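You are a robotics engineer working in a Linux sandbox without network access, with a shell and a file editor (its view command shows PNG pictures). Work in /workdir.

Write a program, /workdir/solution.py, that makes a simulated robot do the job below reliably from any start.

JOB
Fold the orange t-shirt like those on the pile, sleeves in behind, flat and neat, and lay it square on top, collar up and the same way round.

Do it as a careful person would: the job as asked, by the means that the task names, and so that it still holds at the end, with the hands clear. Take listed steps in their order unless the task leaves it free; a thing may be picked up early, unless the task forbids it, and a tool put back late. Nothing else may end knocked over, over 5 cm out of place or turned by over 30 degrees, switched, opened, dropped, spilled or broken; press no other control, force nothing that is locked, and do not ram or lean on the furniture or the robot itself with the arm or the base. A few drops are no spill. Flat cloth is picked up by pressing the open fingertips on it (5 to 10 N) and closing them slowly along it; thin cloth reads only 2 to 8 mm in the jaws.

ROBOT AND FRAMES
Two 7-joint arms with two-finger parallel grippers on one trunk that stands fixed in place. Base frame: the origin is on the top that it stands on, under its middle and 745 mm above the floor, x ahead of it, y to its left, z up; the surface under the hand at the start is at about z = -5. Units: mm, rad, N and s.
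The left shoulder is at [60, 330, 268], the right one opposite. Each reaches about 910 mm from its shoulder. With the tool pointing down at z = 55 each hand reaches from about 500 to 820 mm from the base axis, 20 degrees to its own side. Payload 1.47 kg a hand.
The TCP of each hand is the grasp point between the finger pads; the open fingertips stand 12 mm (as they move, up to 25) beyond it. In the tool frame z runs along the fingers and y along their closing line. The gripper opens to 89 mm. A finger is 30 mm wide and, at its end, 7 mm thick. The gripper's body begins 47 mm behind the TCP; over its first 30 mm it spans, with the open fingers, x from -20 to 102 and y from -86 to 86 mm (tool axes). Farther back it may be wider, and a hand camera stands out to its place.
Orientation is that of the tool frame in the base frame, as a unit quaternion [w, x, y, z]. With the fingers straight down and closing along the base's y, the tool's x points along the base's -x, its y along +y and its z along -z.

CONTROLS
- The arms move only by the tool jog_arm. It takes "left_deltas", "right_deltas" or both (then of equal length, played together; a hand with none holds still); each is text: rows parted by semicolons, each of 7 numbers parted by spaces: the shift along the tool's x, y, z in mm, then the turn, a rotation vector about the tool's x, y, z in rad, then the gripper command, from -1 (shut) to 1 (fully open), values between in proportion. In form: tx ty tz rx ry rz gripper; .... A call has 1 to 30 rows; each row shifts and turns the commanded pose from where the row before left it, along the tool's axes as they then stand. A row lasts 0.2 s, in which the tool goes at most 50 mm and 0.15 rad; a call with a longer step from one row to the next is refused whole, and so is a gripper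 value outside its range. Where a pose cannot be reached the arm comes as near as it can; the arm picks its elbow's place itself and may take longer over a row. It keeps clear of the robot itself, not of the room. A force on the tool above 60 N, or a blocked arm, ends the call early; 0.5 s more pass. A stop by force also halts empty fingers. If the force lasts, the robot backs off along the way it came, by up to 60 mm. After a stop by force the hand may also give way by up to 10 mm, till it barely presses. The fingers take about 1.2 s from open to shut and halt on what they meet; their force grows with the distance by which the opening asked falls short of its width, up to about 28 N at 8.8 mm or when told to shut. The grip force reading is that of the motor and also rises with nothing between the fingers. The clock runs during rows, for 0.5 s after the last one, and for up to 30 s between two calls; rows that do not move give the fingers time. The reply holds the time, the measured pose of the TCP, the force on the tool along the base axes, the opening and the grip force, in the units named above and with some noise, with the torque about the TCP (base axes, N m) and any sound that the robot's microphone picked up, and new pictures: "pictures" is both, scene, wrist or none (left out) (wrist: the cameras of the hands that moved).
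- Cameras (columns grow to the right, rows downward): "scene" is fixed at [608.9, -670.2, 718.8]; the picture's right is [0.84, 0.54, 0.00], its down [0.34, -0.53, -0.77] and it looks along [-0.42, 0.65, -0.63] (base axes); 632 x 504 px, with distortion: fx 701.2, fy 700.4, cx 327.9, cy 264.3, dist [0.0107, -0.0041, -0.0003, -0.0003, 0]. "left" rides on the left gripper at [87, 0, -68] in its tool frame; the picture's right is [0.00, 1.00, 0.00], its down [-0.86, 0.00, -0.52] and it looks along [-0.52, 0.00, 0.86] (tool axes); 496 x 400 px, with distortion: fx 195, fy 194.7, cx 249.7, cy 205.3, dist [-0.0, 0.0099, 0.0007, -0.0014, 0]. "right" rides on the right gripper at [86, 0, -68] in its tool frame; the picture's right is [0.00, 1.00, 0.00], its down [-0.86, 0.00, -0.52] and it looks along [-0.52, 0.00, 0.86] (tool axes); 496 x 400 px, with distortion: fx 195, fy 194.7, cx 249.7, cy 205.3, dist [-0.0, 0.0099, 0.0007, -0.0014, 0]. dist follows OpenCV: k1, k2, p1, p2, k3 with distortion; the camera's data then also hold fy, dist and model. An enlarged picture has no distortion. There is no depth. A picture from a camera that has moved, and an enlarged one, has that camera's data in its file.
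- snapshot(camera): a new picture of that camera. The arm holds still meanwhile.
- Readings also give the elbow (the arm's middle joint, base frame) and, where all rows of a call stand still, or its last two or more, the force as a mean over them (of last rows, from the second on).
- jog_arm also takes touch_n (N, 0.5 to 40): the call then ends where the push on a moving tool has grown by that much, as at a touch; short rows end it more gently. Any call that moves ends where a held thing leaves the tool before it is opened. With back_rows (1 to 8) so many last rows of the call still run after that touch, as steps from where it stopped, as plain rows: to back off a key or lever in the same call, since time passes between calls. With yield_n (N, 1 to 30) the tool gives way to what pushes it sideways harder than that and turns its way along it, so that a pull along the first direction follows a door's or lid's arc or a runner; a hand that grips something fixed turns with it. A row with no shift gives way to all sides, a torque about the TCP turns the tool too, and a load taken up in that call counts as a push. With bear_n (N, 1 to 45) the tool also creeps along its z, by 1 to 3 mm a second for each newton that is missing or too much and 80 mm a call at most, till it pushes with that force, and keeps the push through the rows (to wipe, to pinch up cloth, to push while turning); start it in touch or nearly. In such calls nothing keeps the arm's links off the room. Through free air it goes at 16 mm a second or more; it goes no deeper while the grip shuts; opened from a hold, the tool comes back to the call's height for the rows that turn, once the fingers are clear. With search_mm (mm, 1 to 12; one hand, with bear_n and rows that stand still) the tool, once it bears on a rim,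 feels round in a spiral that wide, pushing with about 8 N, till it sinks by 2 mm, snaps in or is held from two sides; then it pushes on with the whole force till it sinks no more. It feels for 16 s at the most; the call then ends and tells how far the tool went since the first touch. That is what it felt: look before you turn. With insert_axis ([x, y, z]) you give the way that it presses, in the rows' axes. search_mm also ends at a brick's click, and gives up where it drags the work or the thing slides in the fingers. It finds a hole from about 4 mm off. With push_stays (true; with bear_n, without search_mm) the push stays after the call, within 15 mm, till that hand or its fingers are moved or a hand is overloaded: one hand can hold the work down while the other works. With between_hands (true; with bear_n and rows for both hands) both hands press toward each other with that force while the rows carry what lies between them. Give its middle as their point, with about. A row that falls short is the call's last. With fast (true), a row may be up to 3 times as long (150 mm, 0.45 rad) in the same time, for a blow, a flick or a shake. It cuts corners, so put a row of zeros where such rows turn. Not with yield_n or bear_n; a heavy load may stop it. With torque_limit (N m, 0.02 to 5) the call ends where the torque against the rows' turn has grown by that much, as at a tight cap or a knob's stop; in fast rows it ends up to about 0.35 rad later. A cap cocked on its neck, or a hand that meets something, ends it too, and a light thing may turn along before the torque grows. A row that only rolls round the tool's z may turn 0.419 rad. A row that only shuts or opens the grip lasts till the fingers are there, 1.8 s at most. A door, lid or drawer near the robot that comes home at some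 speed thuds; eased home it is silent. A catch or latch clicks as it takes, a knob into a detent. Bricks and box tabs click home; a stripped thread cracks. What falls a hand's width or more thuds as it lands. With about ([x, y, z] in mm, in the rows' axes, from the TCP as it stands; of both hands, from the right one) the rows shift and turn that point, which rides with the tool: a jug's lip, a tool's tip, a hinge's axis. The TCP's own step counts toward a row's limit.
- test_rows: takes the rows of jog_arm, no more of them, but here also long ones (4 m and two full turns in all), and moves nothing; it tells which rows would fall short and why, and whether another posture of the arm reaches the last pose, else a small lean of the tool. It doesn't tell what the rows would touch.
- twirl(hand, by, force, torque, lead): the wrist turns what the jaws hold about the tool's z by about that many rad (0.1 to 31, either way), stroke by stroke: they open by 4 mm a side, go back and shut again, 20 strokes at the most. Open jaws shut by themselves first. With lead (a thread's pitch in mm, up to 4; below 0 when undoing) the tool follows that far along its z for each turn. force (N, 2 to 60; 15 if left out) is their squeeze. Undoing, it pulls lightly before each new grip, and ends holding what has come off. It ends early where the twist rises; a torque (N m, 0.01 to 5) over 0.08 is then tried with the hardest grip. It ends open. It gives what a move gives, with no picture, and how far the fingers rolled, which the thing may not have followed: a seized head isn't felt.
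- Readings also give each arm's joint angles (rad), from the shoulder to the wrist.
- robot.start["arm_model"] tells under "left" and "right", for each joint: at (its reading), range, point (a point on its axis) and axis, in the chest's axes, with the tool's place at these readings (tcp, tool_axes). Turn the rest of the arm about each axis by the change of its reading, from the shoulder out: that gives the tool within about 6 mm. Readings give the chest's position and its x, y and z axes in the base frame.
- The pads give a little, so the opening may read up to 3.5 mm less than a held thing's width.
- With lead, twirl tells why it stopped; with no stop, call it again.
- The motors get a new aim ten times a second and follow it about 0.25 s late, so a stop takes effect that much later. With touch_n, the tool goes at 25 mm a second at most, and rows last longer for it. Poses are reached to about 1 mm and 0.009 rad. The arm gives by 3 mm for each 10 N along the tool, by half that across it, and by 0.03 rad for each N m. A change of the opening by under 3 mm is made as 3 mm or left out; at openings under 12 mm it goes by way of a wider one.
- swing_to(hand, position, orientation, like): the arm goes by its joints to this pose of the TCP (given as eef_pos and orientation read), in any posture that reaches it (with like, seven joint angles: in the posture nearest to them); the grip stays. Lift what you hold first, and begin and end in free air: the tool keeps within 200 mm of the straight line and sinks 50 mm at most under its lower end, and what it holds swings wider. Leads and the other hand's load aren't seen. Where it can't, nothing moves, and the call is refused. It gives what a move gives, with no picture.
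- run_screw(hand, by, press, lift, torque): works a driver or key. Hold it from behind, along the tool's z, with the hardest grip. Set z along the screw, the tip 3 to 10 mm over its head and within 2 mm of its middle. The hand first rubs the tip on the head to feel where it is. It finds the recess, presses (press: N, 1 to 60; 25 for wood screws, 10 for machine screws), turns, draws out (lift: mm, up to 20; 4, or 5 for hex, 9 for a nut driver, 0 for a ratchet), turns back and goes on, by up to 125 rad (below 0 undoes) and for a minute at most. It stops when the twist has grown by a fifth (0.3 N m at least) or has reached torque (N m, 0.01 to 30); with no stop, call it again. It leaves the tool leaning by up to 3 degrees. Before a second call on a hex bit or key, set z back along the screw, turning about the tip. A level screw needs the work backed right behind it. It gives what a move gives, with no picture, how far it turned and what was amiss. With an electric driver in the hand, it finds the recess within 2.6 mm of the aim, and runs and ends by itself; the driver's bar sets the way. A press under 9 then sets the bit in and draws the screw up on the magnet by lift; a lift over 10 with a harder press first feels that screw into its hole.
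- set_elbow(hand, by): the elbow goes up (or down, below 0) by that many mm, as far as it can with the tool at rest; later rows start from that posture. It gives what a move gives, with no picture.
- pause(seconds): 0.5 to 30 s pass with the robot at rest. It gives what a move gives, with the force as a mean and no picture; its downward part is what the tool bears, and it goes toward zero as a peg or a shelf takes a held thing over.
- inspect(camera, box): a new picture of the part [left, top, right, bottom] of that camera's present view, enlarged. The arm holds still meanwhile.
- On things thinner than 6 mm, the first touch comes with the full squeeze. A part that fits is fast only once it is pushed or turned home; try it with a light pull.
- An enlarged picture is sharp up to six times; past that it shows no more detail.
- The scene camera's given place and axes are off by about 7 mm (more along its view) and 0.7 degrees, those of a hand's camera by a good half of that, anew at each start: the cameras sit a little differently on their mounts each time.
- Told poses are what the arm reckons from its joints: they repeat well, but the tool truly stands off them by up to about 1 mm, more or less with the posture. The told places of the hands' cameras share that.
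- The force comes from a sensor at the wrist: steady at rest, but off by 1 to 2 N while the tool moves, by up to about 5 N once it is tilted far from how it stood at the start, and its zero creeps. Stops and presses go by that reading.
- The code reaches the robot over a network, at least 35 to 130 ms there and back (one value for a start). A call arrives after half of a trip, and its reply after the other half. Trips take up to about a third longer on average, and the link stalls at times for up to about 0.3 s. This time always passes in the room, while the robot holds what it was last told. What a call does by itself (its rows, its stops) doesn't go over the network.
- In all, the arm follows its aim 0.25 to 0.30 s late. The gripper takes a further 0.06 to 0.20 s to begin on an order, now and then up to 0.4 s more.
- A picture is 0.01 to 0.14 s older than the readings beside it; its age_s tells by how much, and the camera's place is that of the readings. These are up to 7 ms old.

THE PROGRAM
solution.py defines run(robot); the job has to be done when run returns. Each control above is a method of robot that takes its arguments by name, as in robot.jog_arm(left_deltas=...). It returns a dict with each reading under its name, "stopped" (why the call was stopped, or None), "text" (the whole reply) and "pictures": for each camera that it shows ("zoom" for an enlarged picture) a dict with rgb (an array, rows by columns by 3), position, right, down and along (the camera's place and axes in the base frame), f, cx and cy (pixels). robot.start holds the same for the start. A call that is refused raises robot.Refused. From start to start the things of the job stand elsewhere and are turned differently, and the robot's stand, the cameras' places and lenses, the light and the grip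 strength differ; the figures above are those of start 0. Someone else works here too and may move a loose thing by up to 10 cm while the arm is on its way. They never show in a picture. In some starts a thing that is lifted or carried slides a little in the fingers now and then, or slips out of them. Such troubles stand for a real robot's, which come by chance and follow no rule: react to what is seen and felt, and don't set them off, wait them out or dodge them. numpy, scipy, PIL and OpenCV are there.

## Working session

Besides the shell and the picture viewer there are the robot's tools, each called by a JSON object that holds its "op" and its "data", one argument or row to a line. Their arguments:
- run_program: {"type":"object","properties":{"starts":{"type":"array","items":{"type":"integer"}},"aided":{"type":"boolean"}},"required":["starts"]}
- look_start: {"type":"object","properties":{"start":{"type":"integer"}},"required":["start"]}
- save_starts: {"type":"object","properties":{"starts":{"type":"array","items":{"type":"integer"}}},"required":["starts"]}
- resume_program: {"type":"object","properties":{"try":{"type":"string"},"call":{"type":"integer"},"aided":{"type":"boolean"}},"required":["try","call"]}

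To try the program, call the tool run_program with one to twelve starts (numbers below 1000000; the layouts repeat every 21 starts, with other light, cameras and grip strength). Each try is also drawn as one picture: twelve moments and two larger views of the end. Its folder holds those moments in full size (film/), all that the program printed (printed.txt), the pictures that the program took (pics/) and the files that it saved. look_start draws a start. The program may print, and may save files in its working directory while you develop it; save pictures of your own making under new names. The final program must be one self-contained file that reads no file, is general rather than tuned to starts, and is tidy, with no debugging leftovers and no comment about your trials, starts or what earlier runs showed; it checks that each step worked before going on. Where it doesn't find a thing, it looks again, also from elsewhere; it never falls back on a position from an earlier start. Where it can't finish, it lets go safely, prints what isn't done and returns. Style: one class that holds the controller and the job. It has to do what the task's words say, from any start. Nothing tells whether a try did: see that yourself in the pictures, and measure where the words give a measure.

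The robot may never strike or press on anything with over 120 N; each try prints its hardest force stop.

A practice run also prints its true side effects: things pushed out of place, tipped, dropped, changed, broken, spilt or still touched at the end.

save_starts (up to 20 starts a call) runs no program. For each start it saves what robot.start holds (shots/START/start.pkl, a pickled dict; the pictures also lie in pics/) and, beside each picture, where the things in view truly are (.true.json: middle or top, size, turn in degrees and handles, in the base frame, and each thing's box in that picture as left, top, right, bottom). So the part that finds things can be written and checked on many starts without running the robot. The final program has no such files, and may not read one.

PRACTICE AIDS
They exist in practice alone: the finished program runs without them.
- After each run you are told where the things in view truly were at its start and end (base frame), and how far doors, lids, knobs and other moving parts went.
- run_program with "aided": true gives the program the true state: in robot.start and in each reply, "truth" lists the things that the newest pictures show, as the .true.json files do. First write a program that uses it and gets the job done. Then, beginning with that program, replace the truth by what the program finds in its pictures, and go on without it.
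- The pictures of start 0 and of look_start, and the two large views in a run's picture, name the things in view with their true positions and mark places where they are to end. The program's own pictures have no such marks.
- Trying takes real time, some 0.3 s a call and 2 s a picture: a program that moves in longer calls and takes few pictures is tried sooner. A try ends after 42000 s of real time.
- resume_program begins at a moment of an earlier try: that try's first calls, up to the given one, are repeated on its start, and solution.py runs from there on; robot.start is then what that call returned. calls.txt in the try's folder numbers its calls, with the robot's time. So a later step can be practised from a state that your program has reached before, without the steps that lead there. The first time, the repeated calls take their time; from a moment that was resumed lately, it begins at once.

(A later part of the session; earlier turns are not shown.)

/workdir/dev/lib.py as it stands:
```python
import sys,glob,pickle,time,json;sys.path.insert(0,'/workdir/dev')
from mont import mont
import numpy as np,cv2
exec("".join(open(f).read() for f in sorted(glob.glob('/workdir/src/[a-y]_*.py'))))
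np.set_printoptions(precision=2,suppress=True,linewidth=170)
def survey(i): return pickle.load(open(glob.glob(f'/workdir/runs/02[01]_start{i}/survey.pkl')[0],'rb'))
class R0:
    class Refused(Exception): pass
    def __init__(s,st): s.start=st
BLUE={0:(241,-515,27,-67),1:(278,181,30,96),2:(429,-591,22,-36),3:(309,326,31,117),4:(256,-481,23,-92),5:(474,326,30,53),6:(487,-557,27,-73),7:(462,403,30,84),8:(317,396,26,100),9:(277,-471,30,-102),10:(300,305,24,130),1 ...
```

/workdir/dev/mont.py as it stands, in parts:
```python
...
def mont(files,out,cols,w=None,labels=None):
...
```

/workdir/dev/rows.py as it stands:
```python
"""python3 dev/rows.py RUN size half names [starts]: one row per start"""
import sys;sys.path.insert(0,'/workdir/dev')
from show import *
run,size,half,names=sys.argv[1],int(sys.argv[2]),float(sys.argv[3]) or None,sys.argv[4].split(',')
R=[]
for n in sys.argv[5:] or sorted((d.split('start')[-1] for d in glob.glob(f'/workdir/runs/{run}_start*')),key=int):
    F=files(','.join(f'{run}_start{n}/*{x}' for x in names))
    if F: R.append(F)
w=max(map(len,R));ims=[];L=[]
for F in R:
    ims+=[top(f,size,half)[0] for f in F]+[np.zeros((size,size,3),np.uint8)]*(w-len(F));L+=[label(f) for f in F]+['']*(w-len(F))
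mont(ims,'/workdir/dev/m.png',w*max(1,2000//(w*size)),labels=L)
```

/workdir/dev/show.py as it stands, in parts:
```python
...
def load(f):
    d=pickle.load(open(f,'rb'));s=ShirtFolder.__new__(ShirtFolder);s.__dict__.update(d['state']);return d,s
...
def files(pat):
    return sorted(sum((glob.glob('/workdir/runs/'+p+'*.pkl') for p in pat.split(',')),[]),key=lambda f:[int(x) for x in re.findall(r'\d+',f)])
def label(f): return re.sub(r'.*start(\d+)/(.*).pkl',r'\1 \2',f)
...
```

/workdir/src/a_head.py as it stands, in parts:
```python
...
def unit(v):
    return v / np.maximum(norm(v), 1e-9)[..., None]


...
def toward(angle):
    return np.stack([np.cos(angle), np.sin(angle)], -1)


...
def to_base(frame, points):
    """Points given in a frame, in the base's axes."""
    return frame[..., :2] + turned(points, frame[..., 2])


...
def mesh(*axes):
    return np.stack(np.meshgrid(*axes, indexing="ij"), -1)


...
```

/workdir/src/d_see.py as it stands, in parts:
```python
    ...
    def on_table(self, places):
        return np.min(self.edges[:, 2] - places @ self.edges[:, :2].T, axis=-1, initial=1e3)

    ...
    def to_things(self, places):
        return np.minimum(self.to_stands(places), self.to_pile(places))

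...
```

{"op": "run_program", "data": {
  "starts": [169,170,171,173,176,178,180,182,183,184,186,187],
  "aided": true
}}

```text
start 169: the program ran to its end; ended at 480 s after 134 calls; force stops 0; side effects: none; picture: runs/063_start169/film.png
truly, at the start (base frame, mm): orange t-shirt middle [223.0, -232.0, 25.0], its own corners (two of the hem, then the upper outer ends) [[204.0, -233.0, 0.0], [259.0, -271.0, 0.0], [294.0, -295.0, 4.0], [132.0, -192.0, 0.0]], the middle of its top edge [272.0, -336.0, 1.0], 24% lying open; folded blue t-shirt middle [278.0, 181.0, 30.0], turned 96.0 degrees; folded green t-shirt middle [266.0, 170.0, 9.0], turned 93.0 degrees
truly, at the end (base frame, mm): orange t-shirt middle [286.0, 181.0, 56.0], its own corners (two of the hem, then the upper outer ends) [[228.0, 104.0, 46.0], [237.0, 241.0, 44.0], [251.0, 139.0, 66.0], [244.0, 197.0, 44.0]], the middle of its top edge [189.0, 182.0, 42.0], 26% lying open
Trouble in fold_and_stack: the folded shirt came undone.
Not done: the orange shirt does not lie neatly folded on the pile.

start 170: the program ran to its end; ended at 323 s after 96 calls; force stops 0; side effects: none; picture: runs/063_start170/film.png
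truly, at the start (base frame, mm): orange t-shirt middle [212.0, -137.0, 17.0], its own corners (two of the hem, then the upper outer ends) [[229.0, -130.0, -7.0], [166.0, -110.0, -7.0], [125.0, -97.0, -3.0], [310.0, -147.0, -8.0]], the middle of its top edge [135.0, -51.0, -7.0], 24% lying open; folded blue t-shirt middle [429.0, -591.0, 22.0], turned -36.0 degrees; folded green t-shirt middle [428.0, -575.0, 1.0], turned -38.0 degrees
truly, at the end (base frame, mm): orange t-shirt middle [425.0, -601.0, 49.0], its own corners (two of the hem, then the upper outer ends) [[456.0, -542.0, 52.0], [482.0, -580.0, 41.0], [473.0, -571.0, 41.0], [399.0, -531.0, 47.0]], the middle of its top edge [485.0, -513.0, 35.0], 26% lying open
Done: the orange shirt lies folded on the pile.

start 171: the program ran to its end; ended at 284 s after 75 calls; force stops 0; side effects: none; picture: runs/063_start171/film.png
truly, at the start (base frame, mm): orange t-shirt middle [205.0, -68.0, 26.0], its own corners (two of the hem, then the upper outer ends) [[186.0, -69.0, 1.0], [241.0, -107.0, 1.0], [276.0, -131.0, 5.0], [114.0, -29.0, 1.0]], the middle of its top edge [253.0, -172.0, 1.0], 24% lying open; folded blue t-shirt middle [309.0, 326.0, 31.0], turned 117.0 degrees; folded green t-shirt middle [303.0, 321.0, 10.0], turned 114.0 degrees
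truly, at the end (base frame, mm): orange t-shirt middle [300.0, -62.0, 9.0], its own corners (two of the hem, then the upper outer ends) [[260.0, 161.0, 7.0], [332.0, 152.0, 6.0], [418.0, -176.0, 6.0], [301.0, -190.0, 8.0]], the middle of its top edge [307.0, -260.0, 2.0], 55% lying open
Trouble in fold_and_stack: a fold did not come out neatly.
Not done: the orange shirt does not lie neatly folded on the pile.

start 173: the program ran to its end; ended at 338 s after 106 calls; force stops 0; side effects: none; picture: runs/063_start173/film.png
truly, at the start (base frame, mm): orange t-shirt middle [176.0, 55.0, 25.0], its own corners (two of the hem, then the upper outer ends) [[163.0, 69.0, 0.0], [165.0, 3.0, 0.0], [167.0, -39.0, 4.0], [153.0, 151.0, 0.0]], the middle of its top edge [121.0, -46.0, 0.0], 24% lying open; folded blue t-shirt middle [474.0, 326.0, 30.0], turned 53.0 degrees; folded green t-shirt middle [458.0, 326.0, 9.0], turned 50.0 degrees
truly, at the end (base frame, mm): orange t-shirt middle [497.0, 351.0, 59.0], its own corners (two of the hem, then the upper outer ends) [[388.0, 321.0, 52.0], [450.0, 419.0, 57.0], [578.0, 409.0, 59.0], [466.0, 293.0, 52.0]], the middle of its top edge [415.0, 431.0, 42.0], 28% lying open
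Trouble in fold_and_stack: the folded shirt came undone.
Not done: the orange shirt does not lie neatly folded on the pile.

start 176: the program ran to its end; ended at 471 s after 128 calls; force stops 0; side effects: none; picture: runs/063_start176/film.png
truly, at the start (base frame, mm): orange t-shirt middle [347.0, 0.0, 21.0], its own corners (two of the hem, then the upper outer ends) [[331.0, 11.0, -4.0], [351.0, -53.0, -3.0], [363.0, -93.0, 1.0], [301.0, 88.0, -4.0]], the middle of its top edge [320.0, -111.0, -3.0], 24% lying open; folded blue t-shirt middle [317.0, 396.0, 26.0], turned 100.0 degrees; folded green t-shirt middle [308.0, 389.0, 5.0], turned 97.0 degrees
truly, at the end (base frame, mm): orange t-shirt middle [320.0, 407.0, 52.0], its own corners (two of the hem, then the upper outer ends) [[254.0, 351.0, 52.0], [238.0, 444.0, 49.0], [319.0, 446.0, 49.0], [270.0, 414.0, 47.0]], the middle of its top edge [213.0, 409.0, 38.0], 27% lying open
Trouble in fold_and_stack: the folded shirt came undone.
Not done: the orange shirt does not lie neatly folded on the pile.

start 178: the program ran to its end; ended at 464 s after 133 calls; force stops 0; side effects: none; picture: runs/063_start178/film.png
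truly, at the start (base frame, mm): orange t-shirt middle [303.0, -188.0, 18.0], its own corners (two of the hem, then the upper outer ends) [[287.0, -199.0, -6.0], [353.0, -205.0, -6.0], [396.0, -208.0, -2.0], [205.0, -199.0, -7.0]], the middle of its top edge [396.0, -255.0, -6.0], 24% lying open
truly, at the end (base frame, mm): orange t-shirt middle [300.0, 298.0, 50.0], its own corners (two of the hem, then the upper outer ends) [[286.0, 231.0, 54.0], [228.0, 276.0, 46.0], [269.0, 283.0, 69.0], [274.0, 269.0, 52.0]], the middle of its top edge [215.0, 235.0, 36.0], 25% lying open
Trouble in fold_and_stack: the folded shirt came undone.
Not done: the orange shirt does not lie neatly folded on the pile.

start 180: the program ran to its end; ended at 394 s after 105 calls; force stops 0; side effects: none; picture: runs/063_start180/film.png
truly, at the start (base frame, mm): orange t-shirt middle [254.0, -238.0, 23.0], its own corners (two of the hem, then the upper outer ends) [[236.0, -244.0, -2.0], [299.0, -267.0, -2.0], [339.0, -281.0, 2.0], [156.0, -223.0, -2.0]], the middle of its top edge [327.0, -327.0, -1.0], 24% lying open; folded blue t-shirt middle [238.0, 121.0, 28.0], turned 92.0 degrees; folded green t-shirt middle [226.0, 115.0, 7.0], turned 89.0 degrees
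truly, at the end (base frame, mm): orange t-shirt middle [395.0, -140.0, 14.0], its own corners (two of the hem, then the upper outer ends) [[409.0, -191.0, 7.0], [381.0, -205.0, 6.0], [411.0, -171.0, 28.0], [476.0, -207.0, 5.0]], the middle of its top edge [420.0, -232.0, 2.0], 24% lying open
Trouble in fold_and_stack: the folded shirt came undone.
Not done: the orange shirt does not lie neatly folded on the pile.

start 182: the program ran to its end; ended at 330 s after 88 calls; force stops 0; side effects: none; picture: runs/063_start182/film.png
truly, at the start (base frame, mm): orange t-shirt middle [163.0, 78.0, 18.0], its own corners (two of the hem, then the upper outer ends) [[145.0, 81.0, -6.0], [190.0, 32.0, -6.0], [219.0, 1.0, -2.0], [83.0, 135.0, -7.0]], the middle of its top edge [189.0, -34.0, -6.0], 24% lying open; folded blue t-shirt middle [394.0, 403.0, 24.0], turned 75.0 degrees; folded green t-shirt middle [380.0, 398.0, 3.0], turned 72.0 degrees
truly, at the end (base frame, mm): orange t-shirt middle [331.0, 20.0, 0.0], its own corners (two of the hem, then the upper outer ends) [[442.0, 217.0, 6.0], [527.0, 138.0, 1.0], [338.0, -149.0, -2.0], [301.0, -77.0, 14.0]], the middle of its top edge [205.0, -135.0, -6.0], 54% lying open
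Trouble in turn_over: the arms have no room for the next step.
Trouble in fold_and_stack: a fold did not come out neatly.
Not done: the orange shirt does not lie neatly folded on the pile.

start 183: the program ran to its end; ended at 753 s after 410 calls; force stops 0; side effects: none; picture: runs/063_start183/film.png
truly, at the start (base frame, mm): orange t-shirt middle [113.0, -155.0, 25.0], its own corners (two of the hem, then the upper outer ends) [[129.0, -144.0, 1.0], [62.0, -141.0, 1.0], [20.0, -140.0, 5.0], [211.0, -139.0, 1.0]], the middle of its top edge [16.0, -94.0, 1.0], 24% lying open; folded blue t-shirt middle [443.0, -270.0, 31.0], turned -24.0 degrees; folded green t-shirt middle [443.0, -259.0, 10.0], turned -26.0 degrees
truly, at the end (base frame, mm): orange t-shirt middle [245.0, 10.0, 3.0], its own corners (two of the hem, then the upper outer ends) [[284.0, -266.0, 12.0], [17.0, -117.0, 14.0], [163.0, 200.0, 12.0], [510.0, 5.0, 8.0]], the middle of its top edge [328.0, 191.0, 2.0], 96% lying open
Trouble in turn_over: the arms have no room for the next step.
Trouble in turn_over: a move fell short.
Trouble in fold_once: there is no free way for the arms.
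Trouble in fold_once: stopped in row 4 (left hand): the held thing left the tool; the commanded pose is now the measured one.
Trouble in fold_and_stack: a fold did not come out neatly.
Not done: the orange shirt does not lie neatly folded on the pile.

start 184: the program ran to its end; ended at 256 s after 68 calls; force stops 0; side effects: none; picture: runs/063_start184/film.png
truly, at the start (base frame, mm): orange t-shirt middle [177.0, -138.0, 20.0], its own corners (two of the hem, then the upper outer ends) [[194.0, -145.0, -5.0], [162.0, -86.0, -4.0], [141.0, -50.0, 0.0], [241.0, -213.0, -5.0]], the middle of its top edge [180.0, -23.0, -4.0], 24% lying open
truly, at the end (base frame, mm): orange t-shirt middle [352.0, -36.0, 2.0], its own corners (two of the hem, then the upper outer ends) [[322.0, 209.0, 8.0], [497.0, 129.0, 4.0], [302.0, -144.0, 7.0], [196.0, -69.0, -3.0]], the middle of its top edge [289.0, -232.0, -2.0], 69% lying open
Trouble in fold_and_stack: a fold did not come out neatly.
Not done: the orange shirt does not lie neatly folded on the pile.

start 186: the program ran to its end; ended at 452 s after 138 calls; force stops 0; side effects: none; picture: runs/063_start186/film.png
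truly, at the start (base frame, mm): orange t-shirt middle [292.0, 271.0, 16.0], its own corners (two of the hem, then the upper outer ends) [[311.0, 272.0, -8.0], [258.0, 312.0, -8.0], [224.0, 337.0, -4.0], [381.0, 229.0, -9.0]], the middle of its top edge [248.0, 377.0, -8.0], 24% lying open; folded blue t-shirt middle [178.0, -85.0, 22.0], turned -98.0 degrees; folded green t-shirt middle [189.0, -83.0, 0.0], turned -101.0 degrees
truly, at the end (base frame, mm): orange t-shirt middle [394.0, 382.0, 5.0], its own corners (two of the hem, then the upper outer ends) [[377.0, 436.0, -2.0], [421.0, 447.0, 3.0], [435.0, 426.0, 0.0], [326.0, 434.0, 8.0]], the middle of its top edge [390.0, 462.0, 5.0], 27% lying open
Trouble in free_hem: stopped in row 5 (right hand): the held thing left the tool; the commanded pose is now the measured one.
Trouble in fold_and_stack: there is no free way for the arms.
Not done: the orange shirt does not lie neatly folded on the pile.

start 187: the program ran to its end; ended at 410 s after 103 calls; force stops 0; side effects: none; picture: runs/063_start187/film.png
truly, at the start (base frame, mm): orange t-shirt middle [222.0, -180.0, 21.0], its own corners (two of the hem, then the upper outer ends) [[204.0, -173.0, -3.0], [236.0, -232.0, -3.0], [256.0, -269.0, 1.0], [159.0, -104.0, -3.0]], the middle of its top edge [217.0, -295.0, -3.0], 24% lying open; folded blue t-shirt middle [286.0, 157.0, 27.0], turned 116.0 degrees; folded green t-shirt middle [280.0, 152.0, 6.0], turned 114.0 degrees
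truly, at the end (base frame, mm): orange t-shirt middle [420.0, -135.0, 13.0], its own corners (two of the hem, then the upper outer ends) [[449.0, -186.0, 6.0], [416.0, -196.0, -1.0], [430.0, -168.0, 25.0], [459.0, -145.0, 2.0]], the middle of its top edge [433.0, -242.0, -3.0], 24% lying open
Trouble in fold_and_stack: the folded shirt came undone.
Not done: the orange shirt does not lie neatly folded on the pile.
```

```bash
cd /workdir; ls -d runs/06[2-9]* | head -30; for d in runs/063_start*; do echo "== $d"; grep -E "TROUBLE|LIES|FAILED" $d/log.txt | sed 's/\[.*t=[^]]*\]//' | cut -c1-100 | tr '\n' ';' | sed 's/LIES//g; s/\[[^]]*\]//g'; echo; done; python3 dev/rows.py 063 215 290 turn_over,fold,line_up,stack 169 170 171 173 176 178 180 182 184 186 187
```

```text
runs/063_start169
runs/063_start170
runs/063_start171
runs/063_start173
runs/063_start176
runs/063_start178
runs/063_start180
runs/063_start182
runs/063_start183
runs/063_start184
runs/063_start186
runs/063_start187
== runs/063_start169
#60   0 True miss=20 sur=8 up=False ;#71   1 True miss=26 sur=5 up=False ;#82   2 True miss=18 sur=-0 up=False ;#94   3 True miss=24 sur=8 up=True ;#105   3 True miss=28 sur=7 up=True ;#114   3 True miss=26 sur=9 up=True ;#124   3 True miss=32 sur=13 up=True ;#132   3 False miss=33 sur=11 up=True ;#132  TROUBLE fold_and_stack: the folded shirt came undone;
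== runs/063_start170
#51   0 True miss=9 sur=7 up=False ;#62   1 True miss=14 sur=2 up=False ;#74   2 True miss=16 sur=2 up=False ;#86   3 True miss=17 sur=12 up=True ;#96   3 True miss=24 sur=7 up=True ;
== runs/063_start171
#51   0 True miss=21 sur=9 up=False ;#62   1 True miss=15 sur=21 up=False ;#73   2 False miss=11 sur=31 up=False ;#73   1 False miss=72 sur=32 up=False ;#73  TROUBLE fold_and_stack: a fold did not come out neatly;
== runs/063_start173
#55   0 True miss=12 sur=10 up=False ;#66   1 True miss=18 sur=12 up=False ;#81   2 True miss=22 sur=10 up=False ;#92   3 True miss=22 sur=9 up=True ;#104   3 False miss=19 sur=26 up=True ;#104  TROUBLE fold_and_stack: the folded shirt came undone;
== runs/063_start176
#52   0 False miss=50 sur=7 up=False ;#66   0 False miss=7 sur=5 up=True ;#80   0 True miss=11 sur=4 up=False ;#91   1 True miss=7 sur=7 up=False ;#105   2 True miss=9 sur=4 up=False ;#116   3 True miss=26 sur=6 up=True ;#126   3 False miss=35 sur=18 up=True ;#126  TROUBLE fold_and_stack: the folded shirt came undone;
== runs/063_start178
#52   0 True miss=21 sur=9 up=False ;#63   1 True miss=19 sur=7 up=False ;#74   2 True miss=15 sur=9 up=False ;#86   3 True miss=12 sur=5 up=True ;#98   3 True miss=13 sur=8 up=True ;#106   3 True miss=21 sur=12 up=True ;#115   3 True miss=22 sur=5 up=True ;#123   3 True miss=30 sur=5 up=True ;#131   3 False miss=36 sur=4 up=True ;#131  TROUBLE fold_and_stack: the folded shirt came undone;
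== runs/063_start180
#59   0 True miss=14 sur=8 up=False ;#69   1 True miss=12 sur=7 up=False ;#80   2 True miss=18 sur=14 up=False ;#92   3 True miss=25 sur=19 up=True ;#103   3 False miss=47 sur=6 up=True ;#103  TROUBLE fold_and_stack: the folded shirt came undone;
== runs/063_start182
#46  TROUBLE turn_over: the arms have no room for the next step;#62   0 True miss=26 sur=5 up=False ;#73   1 True miss=17 sur=19 up=False ;#86   2 False miss=12 sur=28 up=False ;#86   1 False miss=78 sur=32 up=False ;#86  TROUBLE fold_and_stack: a fold did not come out neatly;
== runs/063_start183
#42  TROUBLE turn_over: the arms have no room for the next step;#50  TROUBLE turn_over: a move fell short;#91   0 False miss=13 sur=12 up=True ;#104   0 True miss=9 sur=11 up=False ;#386  TROUBLE fold_once: there is no free way for the arms;#393   1 False miss=5 sur=108 up=False ;#393   0 True miss=11 sur=9 up=False ;#399  TROUBLE fold_once: stopped in row 4 (left hand): the held thing left the tool; the commanded p;#408   1 False miss=21 sur=72 up=False ;#408   0 False miss=16 sur=33 up=False ;#408  TROUBLE fold_and_stack: a fold did not come out neatly;
== runs/063_start184
#56   0 True miss=31 sur=18 up=False ;#66   1 False miss=33 sur=13 up=False ;#66   0 False miss=82 sur=16 up=False ;#66  TROUBLE fold_and_stack: a fold did not come out neatly;
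== runs/063_start186
#60  TROUBLE free_hem: stopped in row 5 (right hand): the held thing left the tool; the commanded po;#103   0 True miss=22 sur=6 up=False ;#114   1 True miss=20 sur=7 up=False ;#128   2 True miss=16 sur=7 up=False ;#136  TROUBLE fold_and_stack: there is no free way for the arms;
== runs/063_start187
#55   0 True miss=22 sur=3 up=False ;#66   1 True miss=19 sur=4 up=False ;#77   2 True miss=16 sur=1 up=False ;#90   3 True miss=21 sur=9 up=True ;#101   3 False miss=55 sur=11 up=True ;#101  TROUBLE fold_and_stack: the folded shirt came undone;
```

View /workdir/dev/m.png

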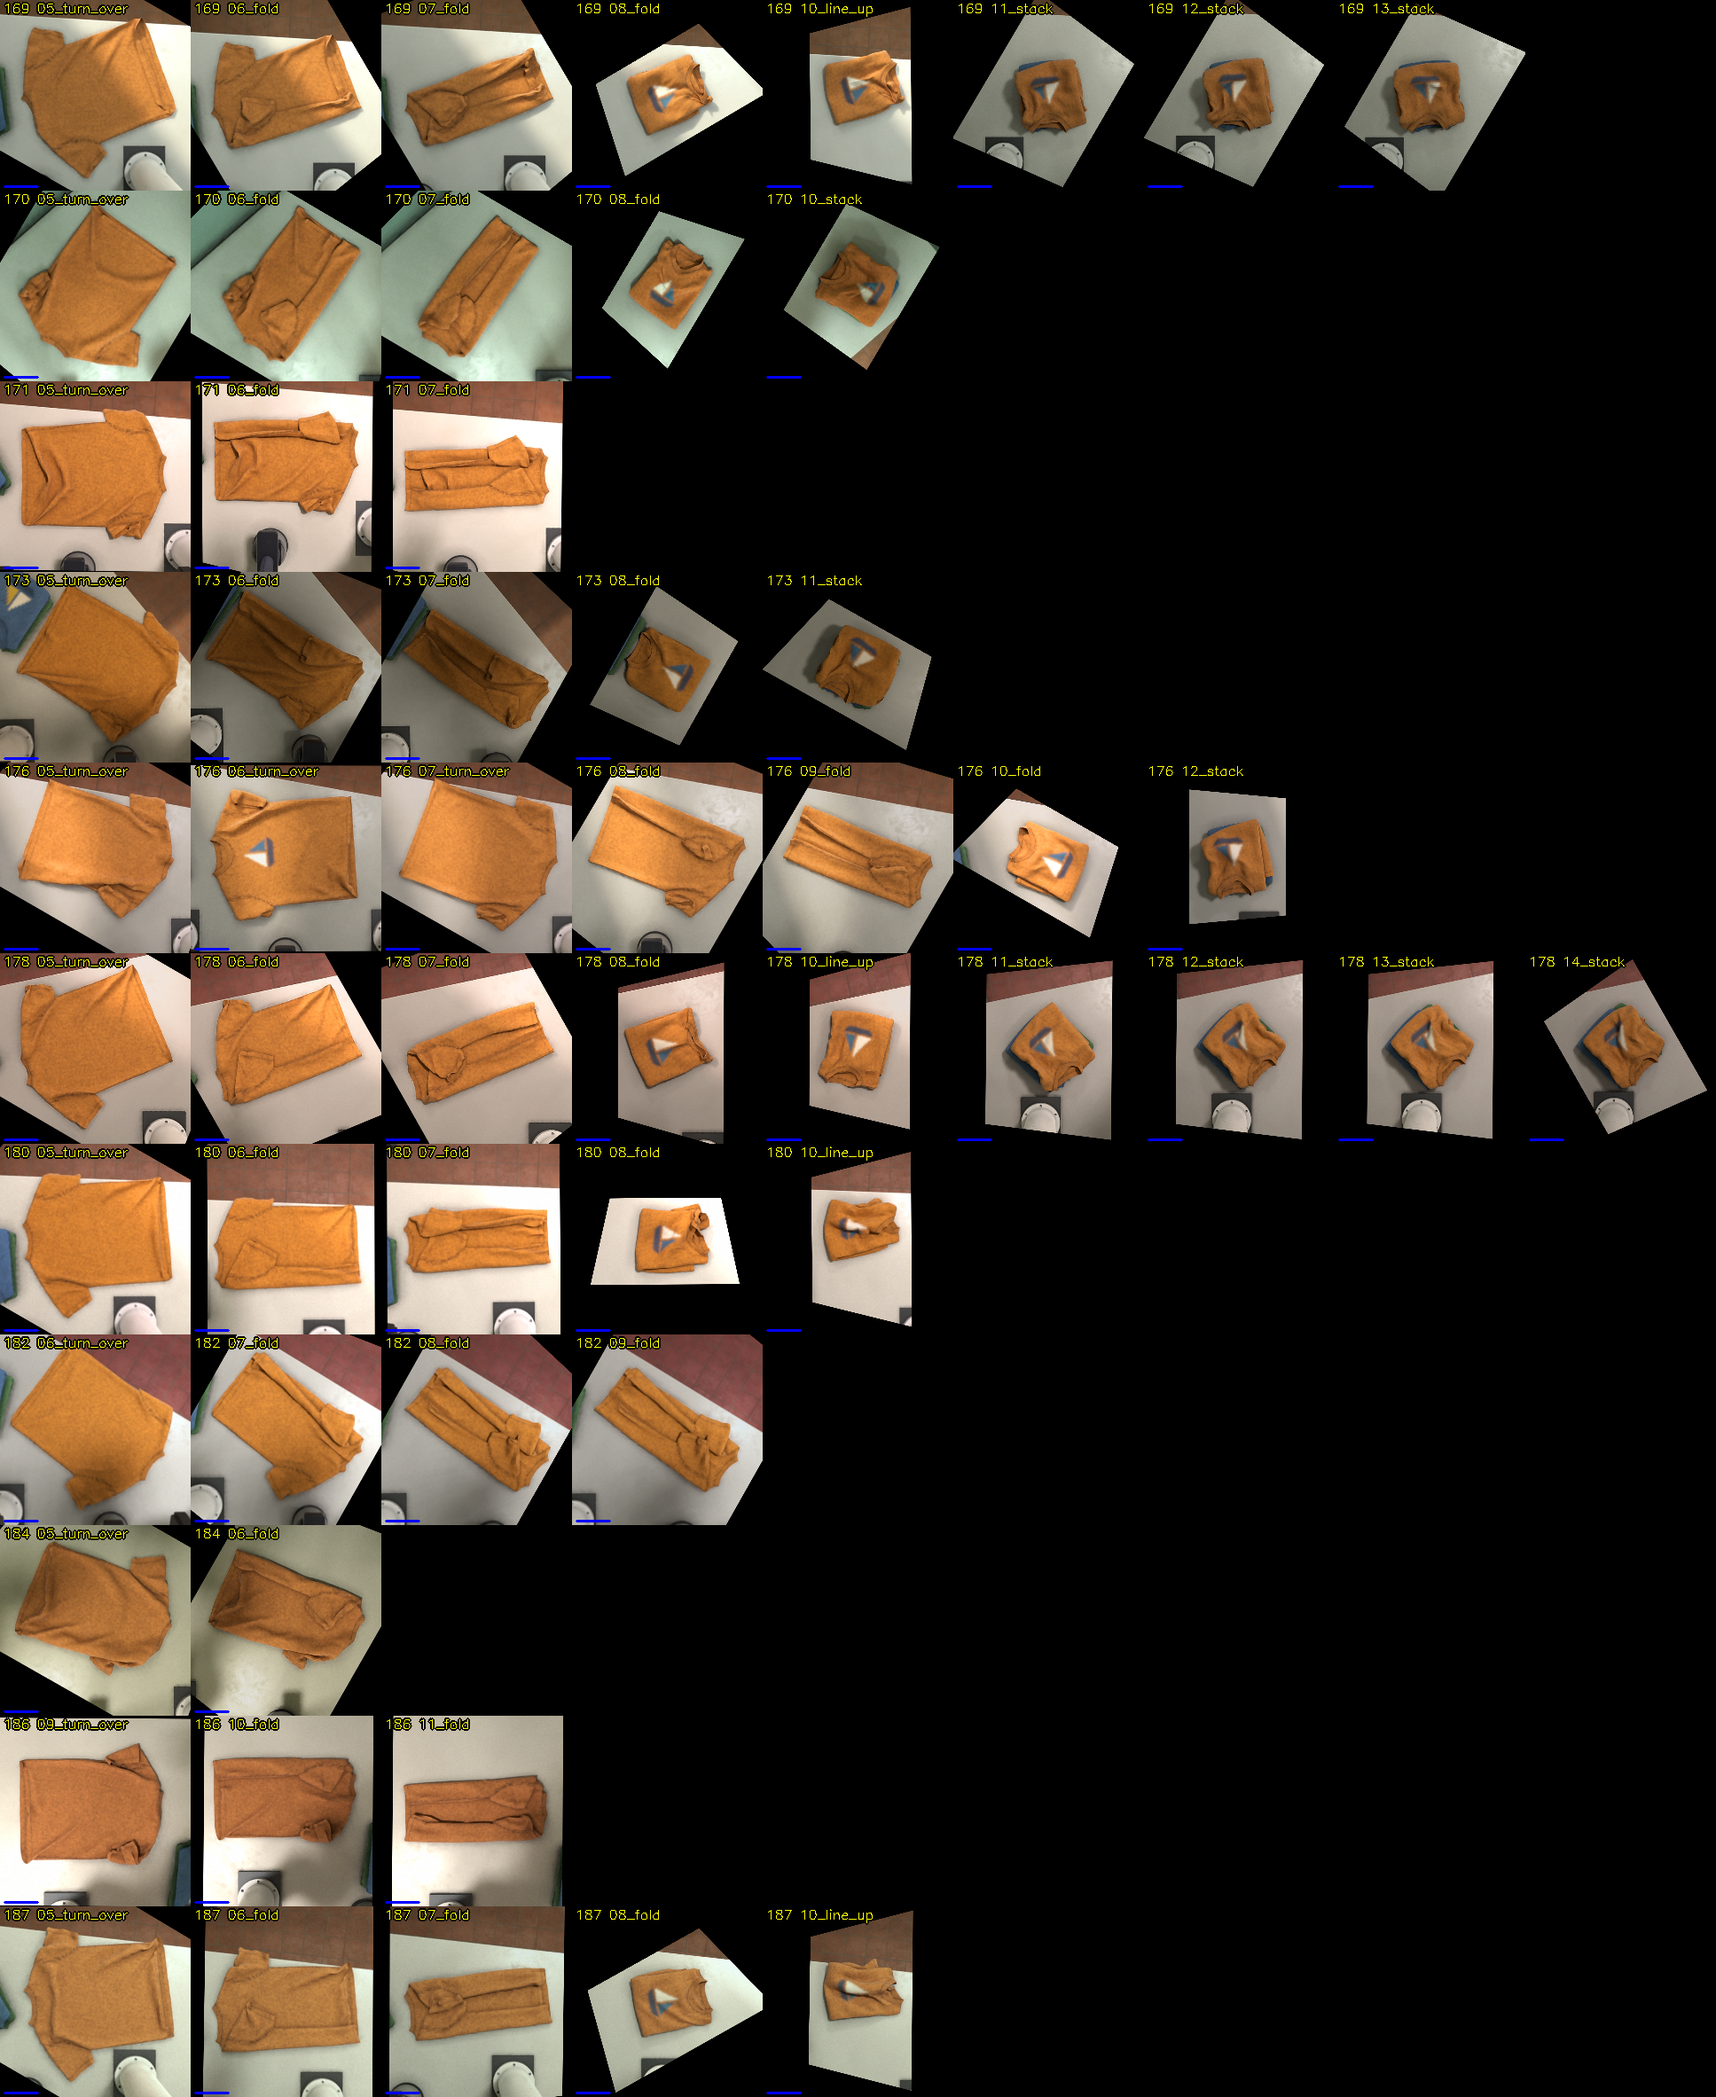

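```bash
cd /workdir && cat dev/pk.py; python3 dev/pk.py '063_start169/08,063_start169/1[01]_[ls][it],063_start170/08,063_start170/10,063_start173/08,063_start173/11,063_start176/10,063_start176/12,063_start178/08,063_start178/1[012],063_start180/08,063_start180/10,063_start187/08,063_start187/10' 6 320 165
```

```text
"""views in the shirt's frame: globs, cols, size, centre along, half"""
import sys;sys.path.insert(0,'/workdir/dev')
from show import *
F=files(sys.argv[1]);ims=[]
for f in F:
    d,s=load(f);pl=d['places'];im,px,d,s=top(f,int(sys.argv[3]),float(sys.argv[4]),s.frame[2]+np.pi,(pl.min(0)+pl.max(0))/2);ims.append(im)
mont(ims,'/workdir/dev/m.png',int(sys.argv[2]),labels=[f.split('/')[-2][:4]+label(f) for f in F])
```

View /workdir/dev/m.png

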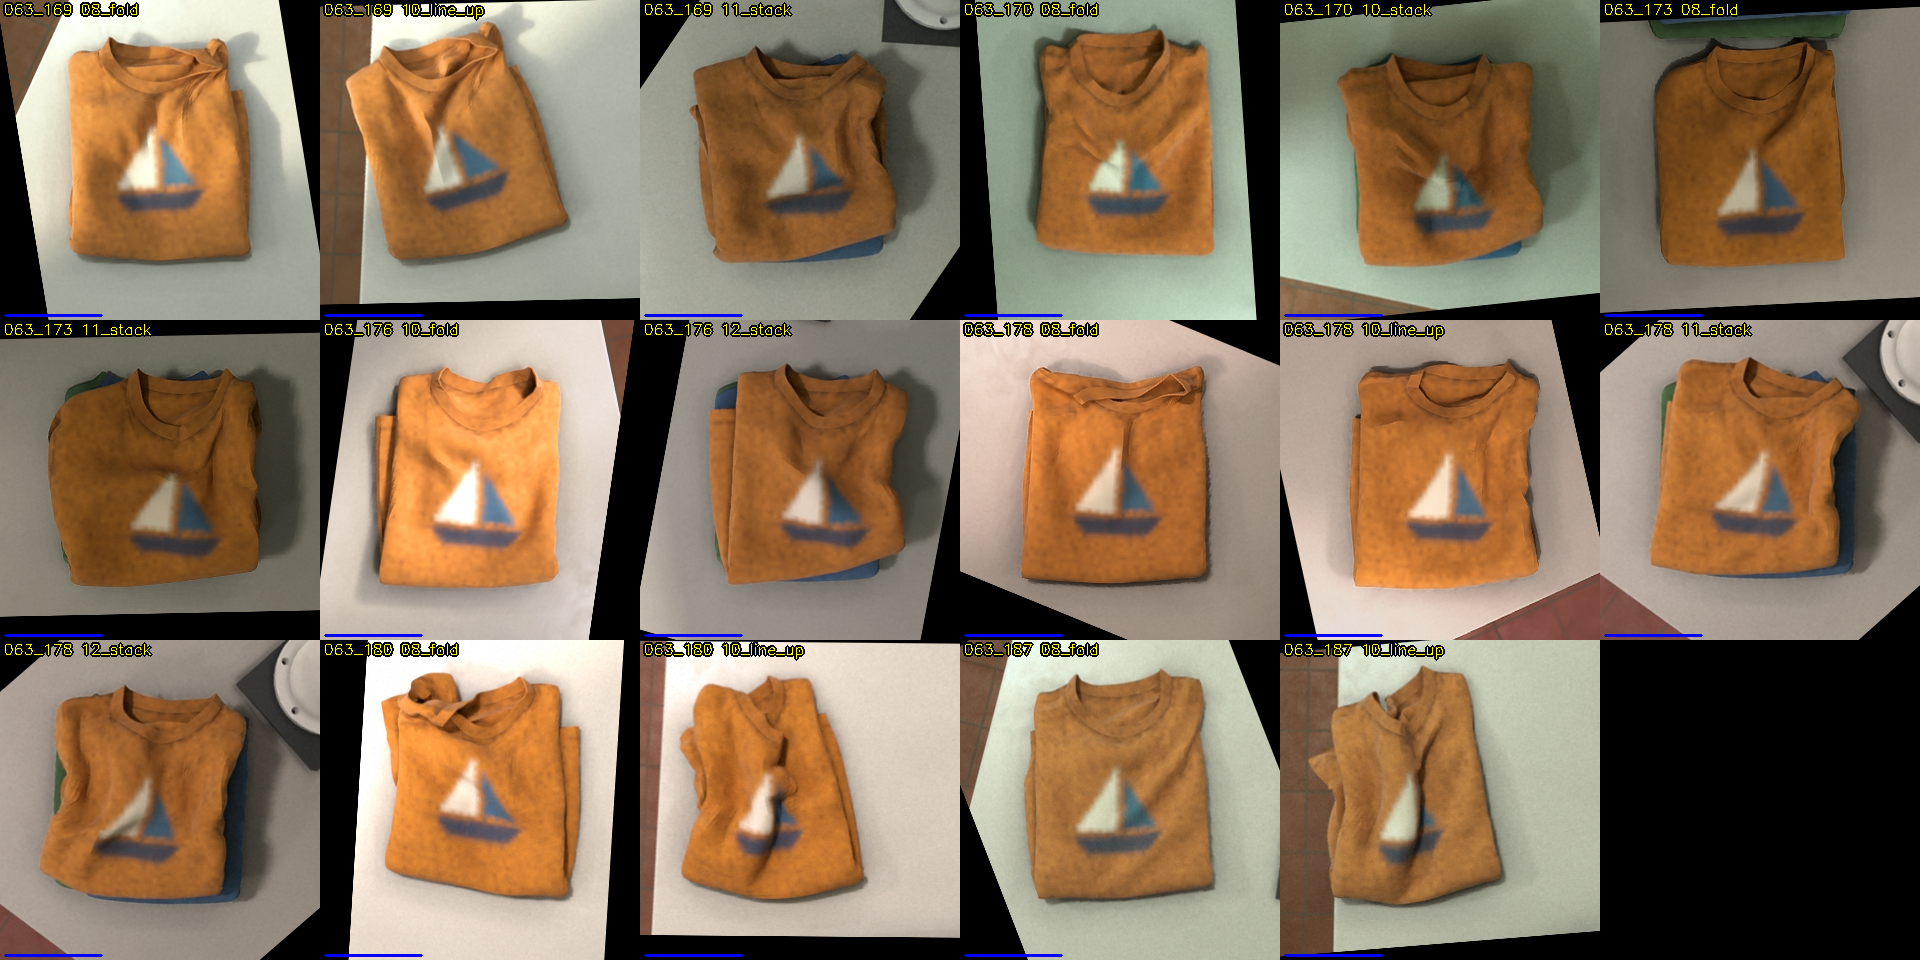

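```bash
cd /workdir && for n in 180 187 178 169 170 173 176; do echo == $n; grep -E "tow|line_up" runs/063_start$n/log.txt | grep -v "swing\|settle" | sed 's/ q=[-0-9. ]*//g' | cut -c1-170 | head -7; done; cat > /tmp/tp.py <<'E'
import sys;sys.path.insert(0,'/workdir/dev')
from show import *
ims=[];L=[]
for f in files(sys.argv[1]):
    d,s=load(f)
    im=np.full((400,600,3),255,np.uint8)
    def px(p): p=np.asarray(p);return np.c_[(700-p[:,1])/2.5,(800-p[:,0])/2.5].astype(np.int32)
    P=mesh(800-2.5*np.arange(400.),700-2.5*np.arange(600.));im[np.minimum(s.on_table(P),s.to_things(P))<0]=190
    def draw(p,c,closed=True): cv2.polylines(im,[px(p)],closed,c,1,cv2.LINE_AA)
    draw(to_base(s.pile,[(0,0),(110,0)]),(255,0,0));draw(s.shirt,(0,120,255))
    for h,t in s.under_way.items():
        draw(t,(0,0,200),False)
        for w in t[14:26]: tail=w[:2]+120*unit(w[4:6]);draw(tail+np.outer((110,-110),toward(w[3])),(100,200,100));draw([w[:2],tail],(200,200,100))
    ims.append(im);L.append(label(f))
mont(ims,'/workdir/dev/m.png',3,labels=L)
E
python3 /tmp/tp.py '063_start169/1[01]_[ls][it],063_start170/10,063_start173/11,063_start176/12,063_start178/1[01],063_start180/10,063_start187/10'
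```

```text
== 180
#95 [2661s t=None] SITE line_up cost=87 [ 356.53 -134.09    4.72] 68s
#98 [2720s t=377.8]   move<tow  209 68 490 o=88.8 F=-0 0 -0| 415 -366 30 o=8.0 F=-1 -1 7
#99 [2820s t=384.7]   move<tow  209 68 490 o=88.8 F=-0 0 -0| 442 -142 27 o=38.0 F=-0 0 2
#100 [2838s t=386.9]   move<tow  209 68 490 o=88.8 F=-0 0 -0| 450 -144 120 o=55.6 F=0 -0 -0
#103 [2844s t=None] LOOK 10_line_up z=-3.0 own=[[409, -191, 7], [381, -205, 6], [411, -171, 28], [476, -207, 5]] neck=[420, -232, 2] open=0.24 top=50.0
== 187
#93 [2612s t=None] SITE line_up cost=88 [ 384.29 -131.54    4.62] 74s
#96 [2664s t=395.4]   move<tow  212 159 490 o=88.9 F=-0 0 1| 396 -354 28 o=9.1 F=-2 0 7
#97 [2754s t=402.2]   move<tow  212 159 490 o=88.9 F=-0 0 1| 470 -150 28 o=47.3 F=-1 1 2
#98 [2771s t=403.9]   move<tow  212 159 490 o=88.9 F=0 0 1| 474 -150 118 o=55.6 F=0 0 0
#101 [2775s t=None] LOOK 10_line_up z=-4.6 own=[[449, -186, 6], [416, -196, -1], [430, -168, 25], [459, -145, 2]] neck=[433, -242, -3] open=0.24 top=49.0
== 178
#89 [2482s t=None] SITE line_up cost=132 [416.91 -80.79   2.9 ] 70s
#93 [2535s t=348.5]   move<tow  348 -256 24 o=6.7 F=-0 0 4| 404 -306 487 o=88.7 F=-0 0 0
#94 [2606s t=355.1]   move<tow  427 4 32 o=6.4 F=0 0 1| 404 -305 487 o=88.7 F=-0 0 -0
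#95 [2630s t=358.7]   move<tow  429 12 115 o=56.0 F=1 0 0| 404 -306 487 o=88.7 F=-0 0 0
#98 [2634s t=None] LOOK 10_line_up z=-8.0 own=[[357, -88, 1], [357, -36, 7], [370, -115, 7], [384, -94, -1]] neck=[304, -30, -5] open=0.29 top=32.0
#100 [2676s t=372.9]   move<tow  417 -11 23 o=7.5 F=1 -0 3| 417 -169 487 o=88.7 F=-0 0 0
#101 [2776s t=380.1]   move<tow  252 345 66 o=24.4 F=-0 -0 6| 417 -169 487 o=88.7 F=0 0 0
== 169
#97 [2573s t=None] SITE line_up cost=82 [ 410.76 -135.88    4.7 ] 80s
#100 [2637s t=387.7]   move<tow  312 237 493 o=88.8 F=0 0 1| 433 -293 32 o=10.8 F=-2 -1 11
#101 [2733s t=394.7]   move<tow  312 237 493 o=88.8 F=0 0 1| 500 -147 30 o=56.4 F=-1 -0 2
#102 [2743s t=395.9]   move<tow  313 237 493 o=88.8 F=0 0 0| 500 -148 121 o=56.0 F=0 -0 0
#105 [2748s t=None] LOOK 10_line_up z=-1.6 own=[[510, -195, 10], [407, -196, 5], [494, -172, 23], [422, -193, 4]] neck=[459, -259, 5] open=0.27 top=48.0
#109 [2783s t=411.8]   move<tow  232 201 584 o=88.8 F=-1 0 0| 372 -176 30 o=8.4 F=1 0 6
#110 [2861s t=418.4]   move<tow  232 201 584 o=88.8 F=-1 0 0| 266 225 153 o=7.6 F=0 -0 -1
== 170
#91 [2410s t=307.4]   move<tow  138 130 576 o=23.9 F=-0 0 0| 479 -224 22 o=9.6 F=0 0 6
#92 [2519s t=314.1]   move<tow  138 130 576 o=23.9 F=-0 0 0| 452 -602 163 o=8.8 F=0 -0 -1
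#93 [2560s t=319.1]   move<tow  138 130 576 o=23.9 F=-0 0 0| 504 -636 156 o=55.6 F=0 -0 0
== 173
#99 [2498s t=320.5]   move<tow  433 144 30 o=10.9 F=-2 0 5| 138 -129 584 o=23.7 F=-0 -0 0
#100 [2587s t=327.3]   move<tow  504 404 152 o=9.6 F=-0 0 -0| 138 -129 584 o=23.7 F=-0 0 0
#101 [2628s t=331.5]   move<tow  529 441 166 o=55.7 F=-0 0 0| 138 -129 584 o=23.7 F=-0 -0 0
== 176
#121 [2915s t=453.6]   move<tow  448 53 26 o=7.7 F=-1 1 5| 274 -312 580 o=24.3 F=0 0 -0
#122 [2985s t=460.2]   move<tow  296 456 131 o=7.2 F=-1 -0 -0| 274 -312 580 o=24.3 F=0 -0 -0
#123 [3021s t=464.4]   move<tow  293 484 160 o=56.3 F=-0 -0 0| 274 -312 580 o=24.3 F=0 0 -0
```

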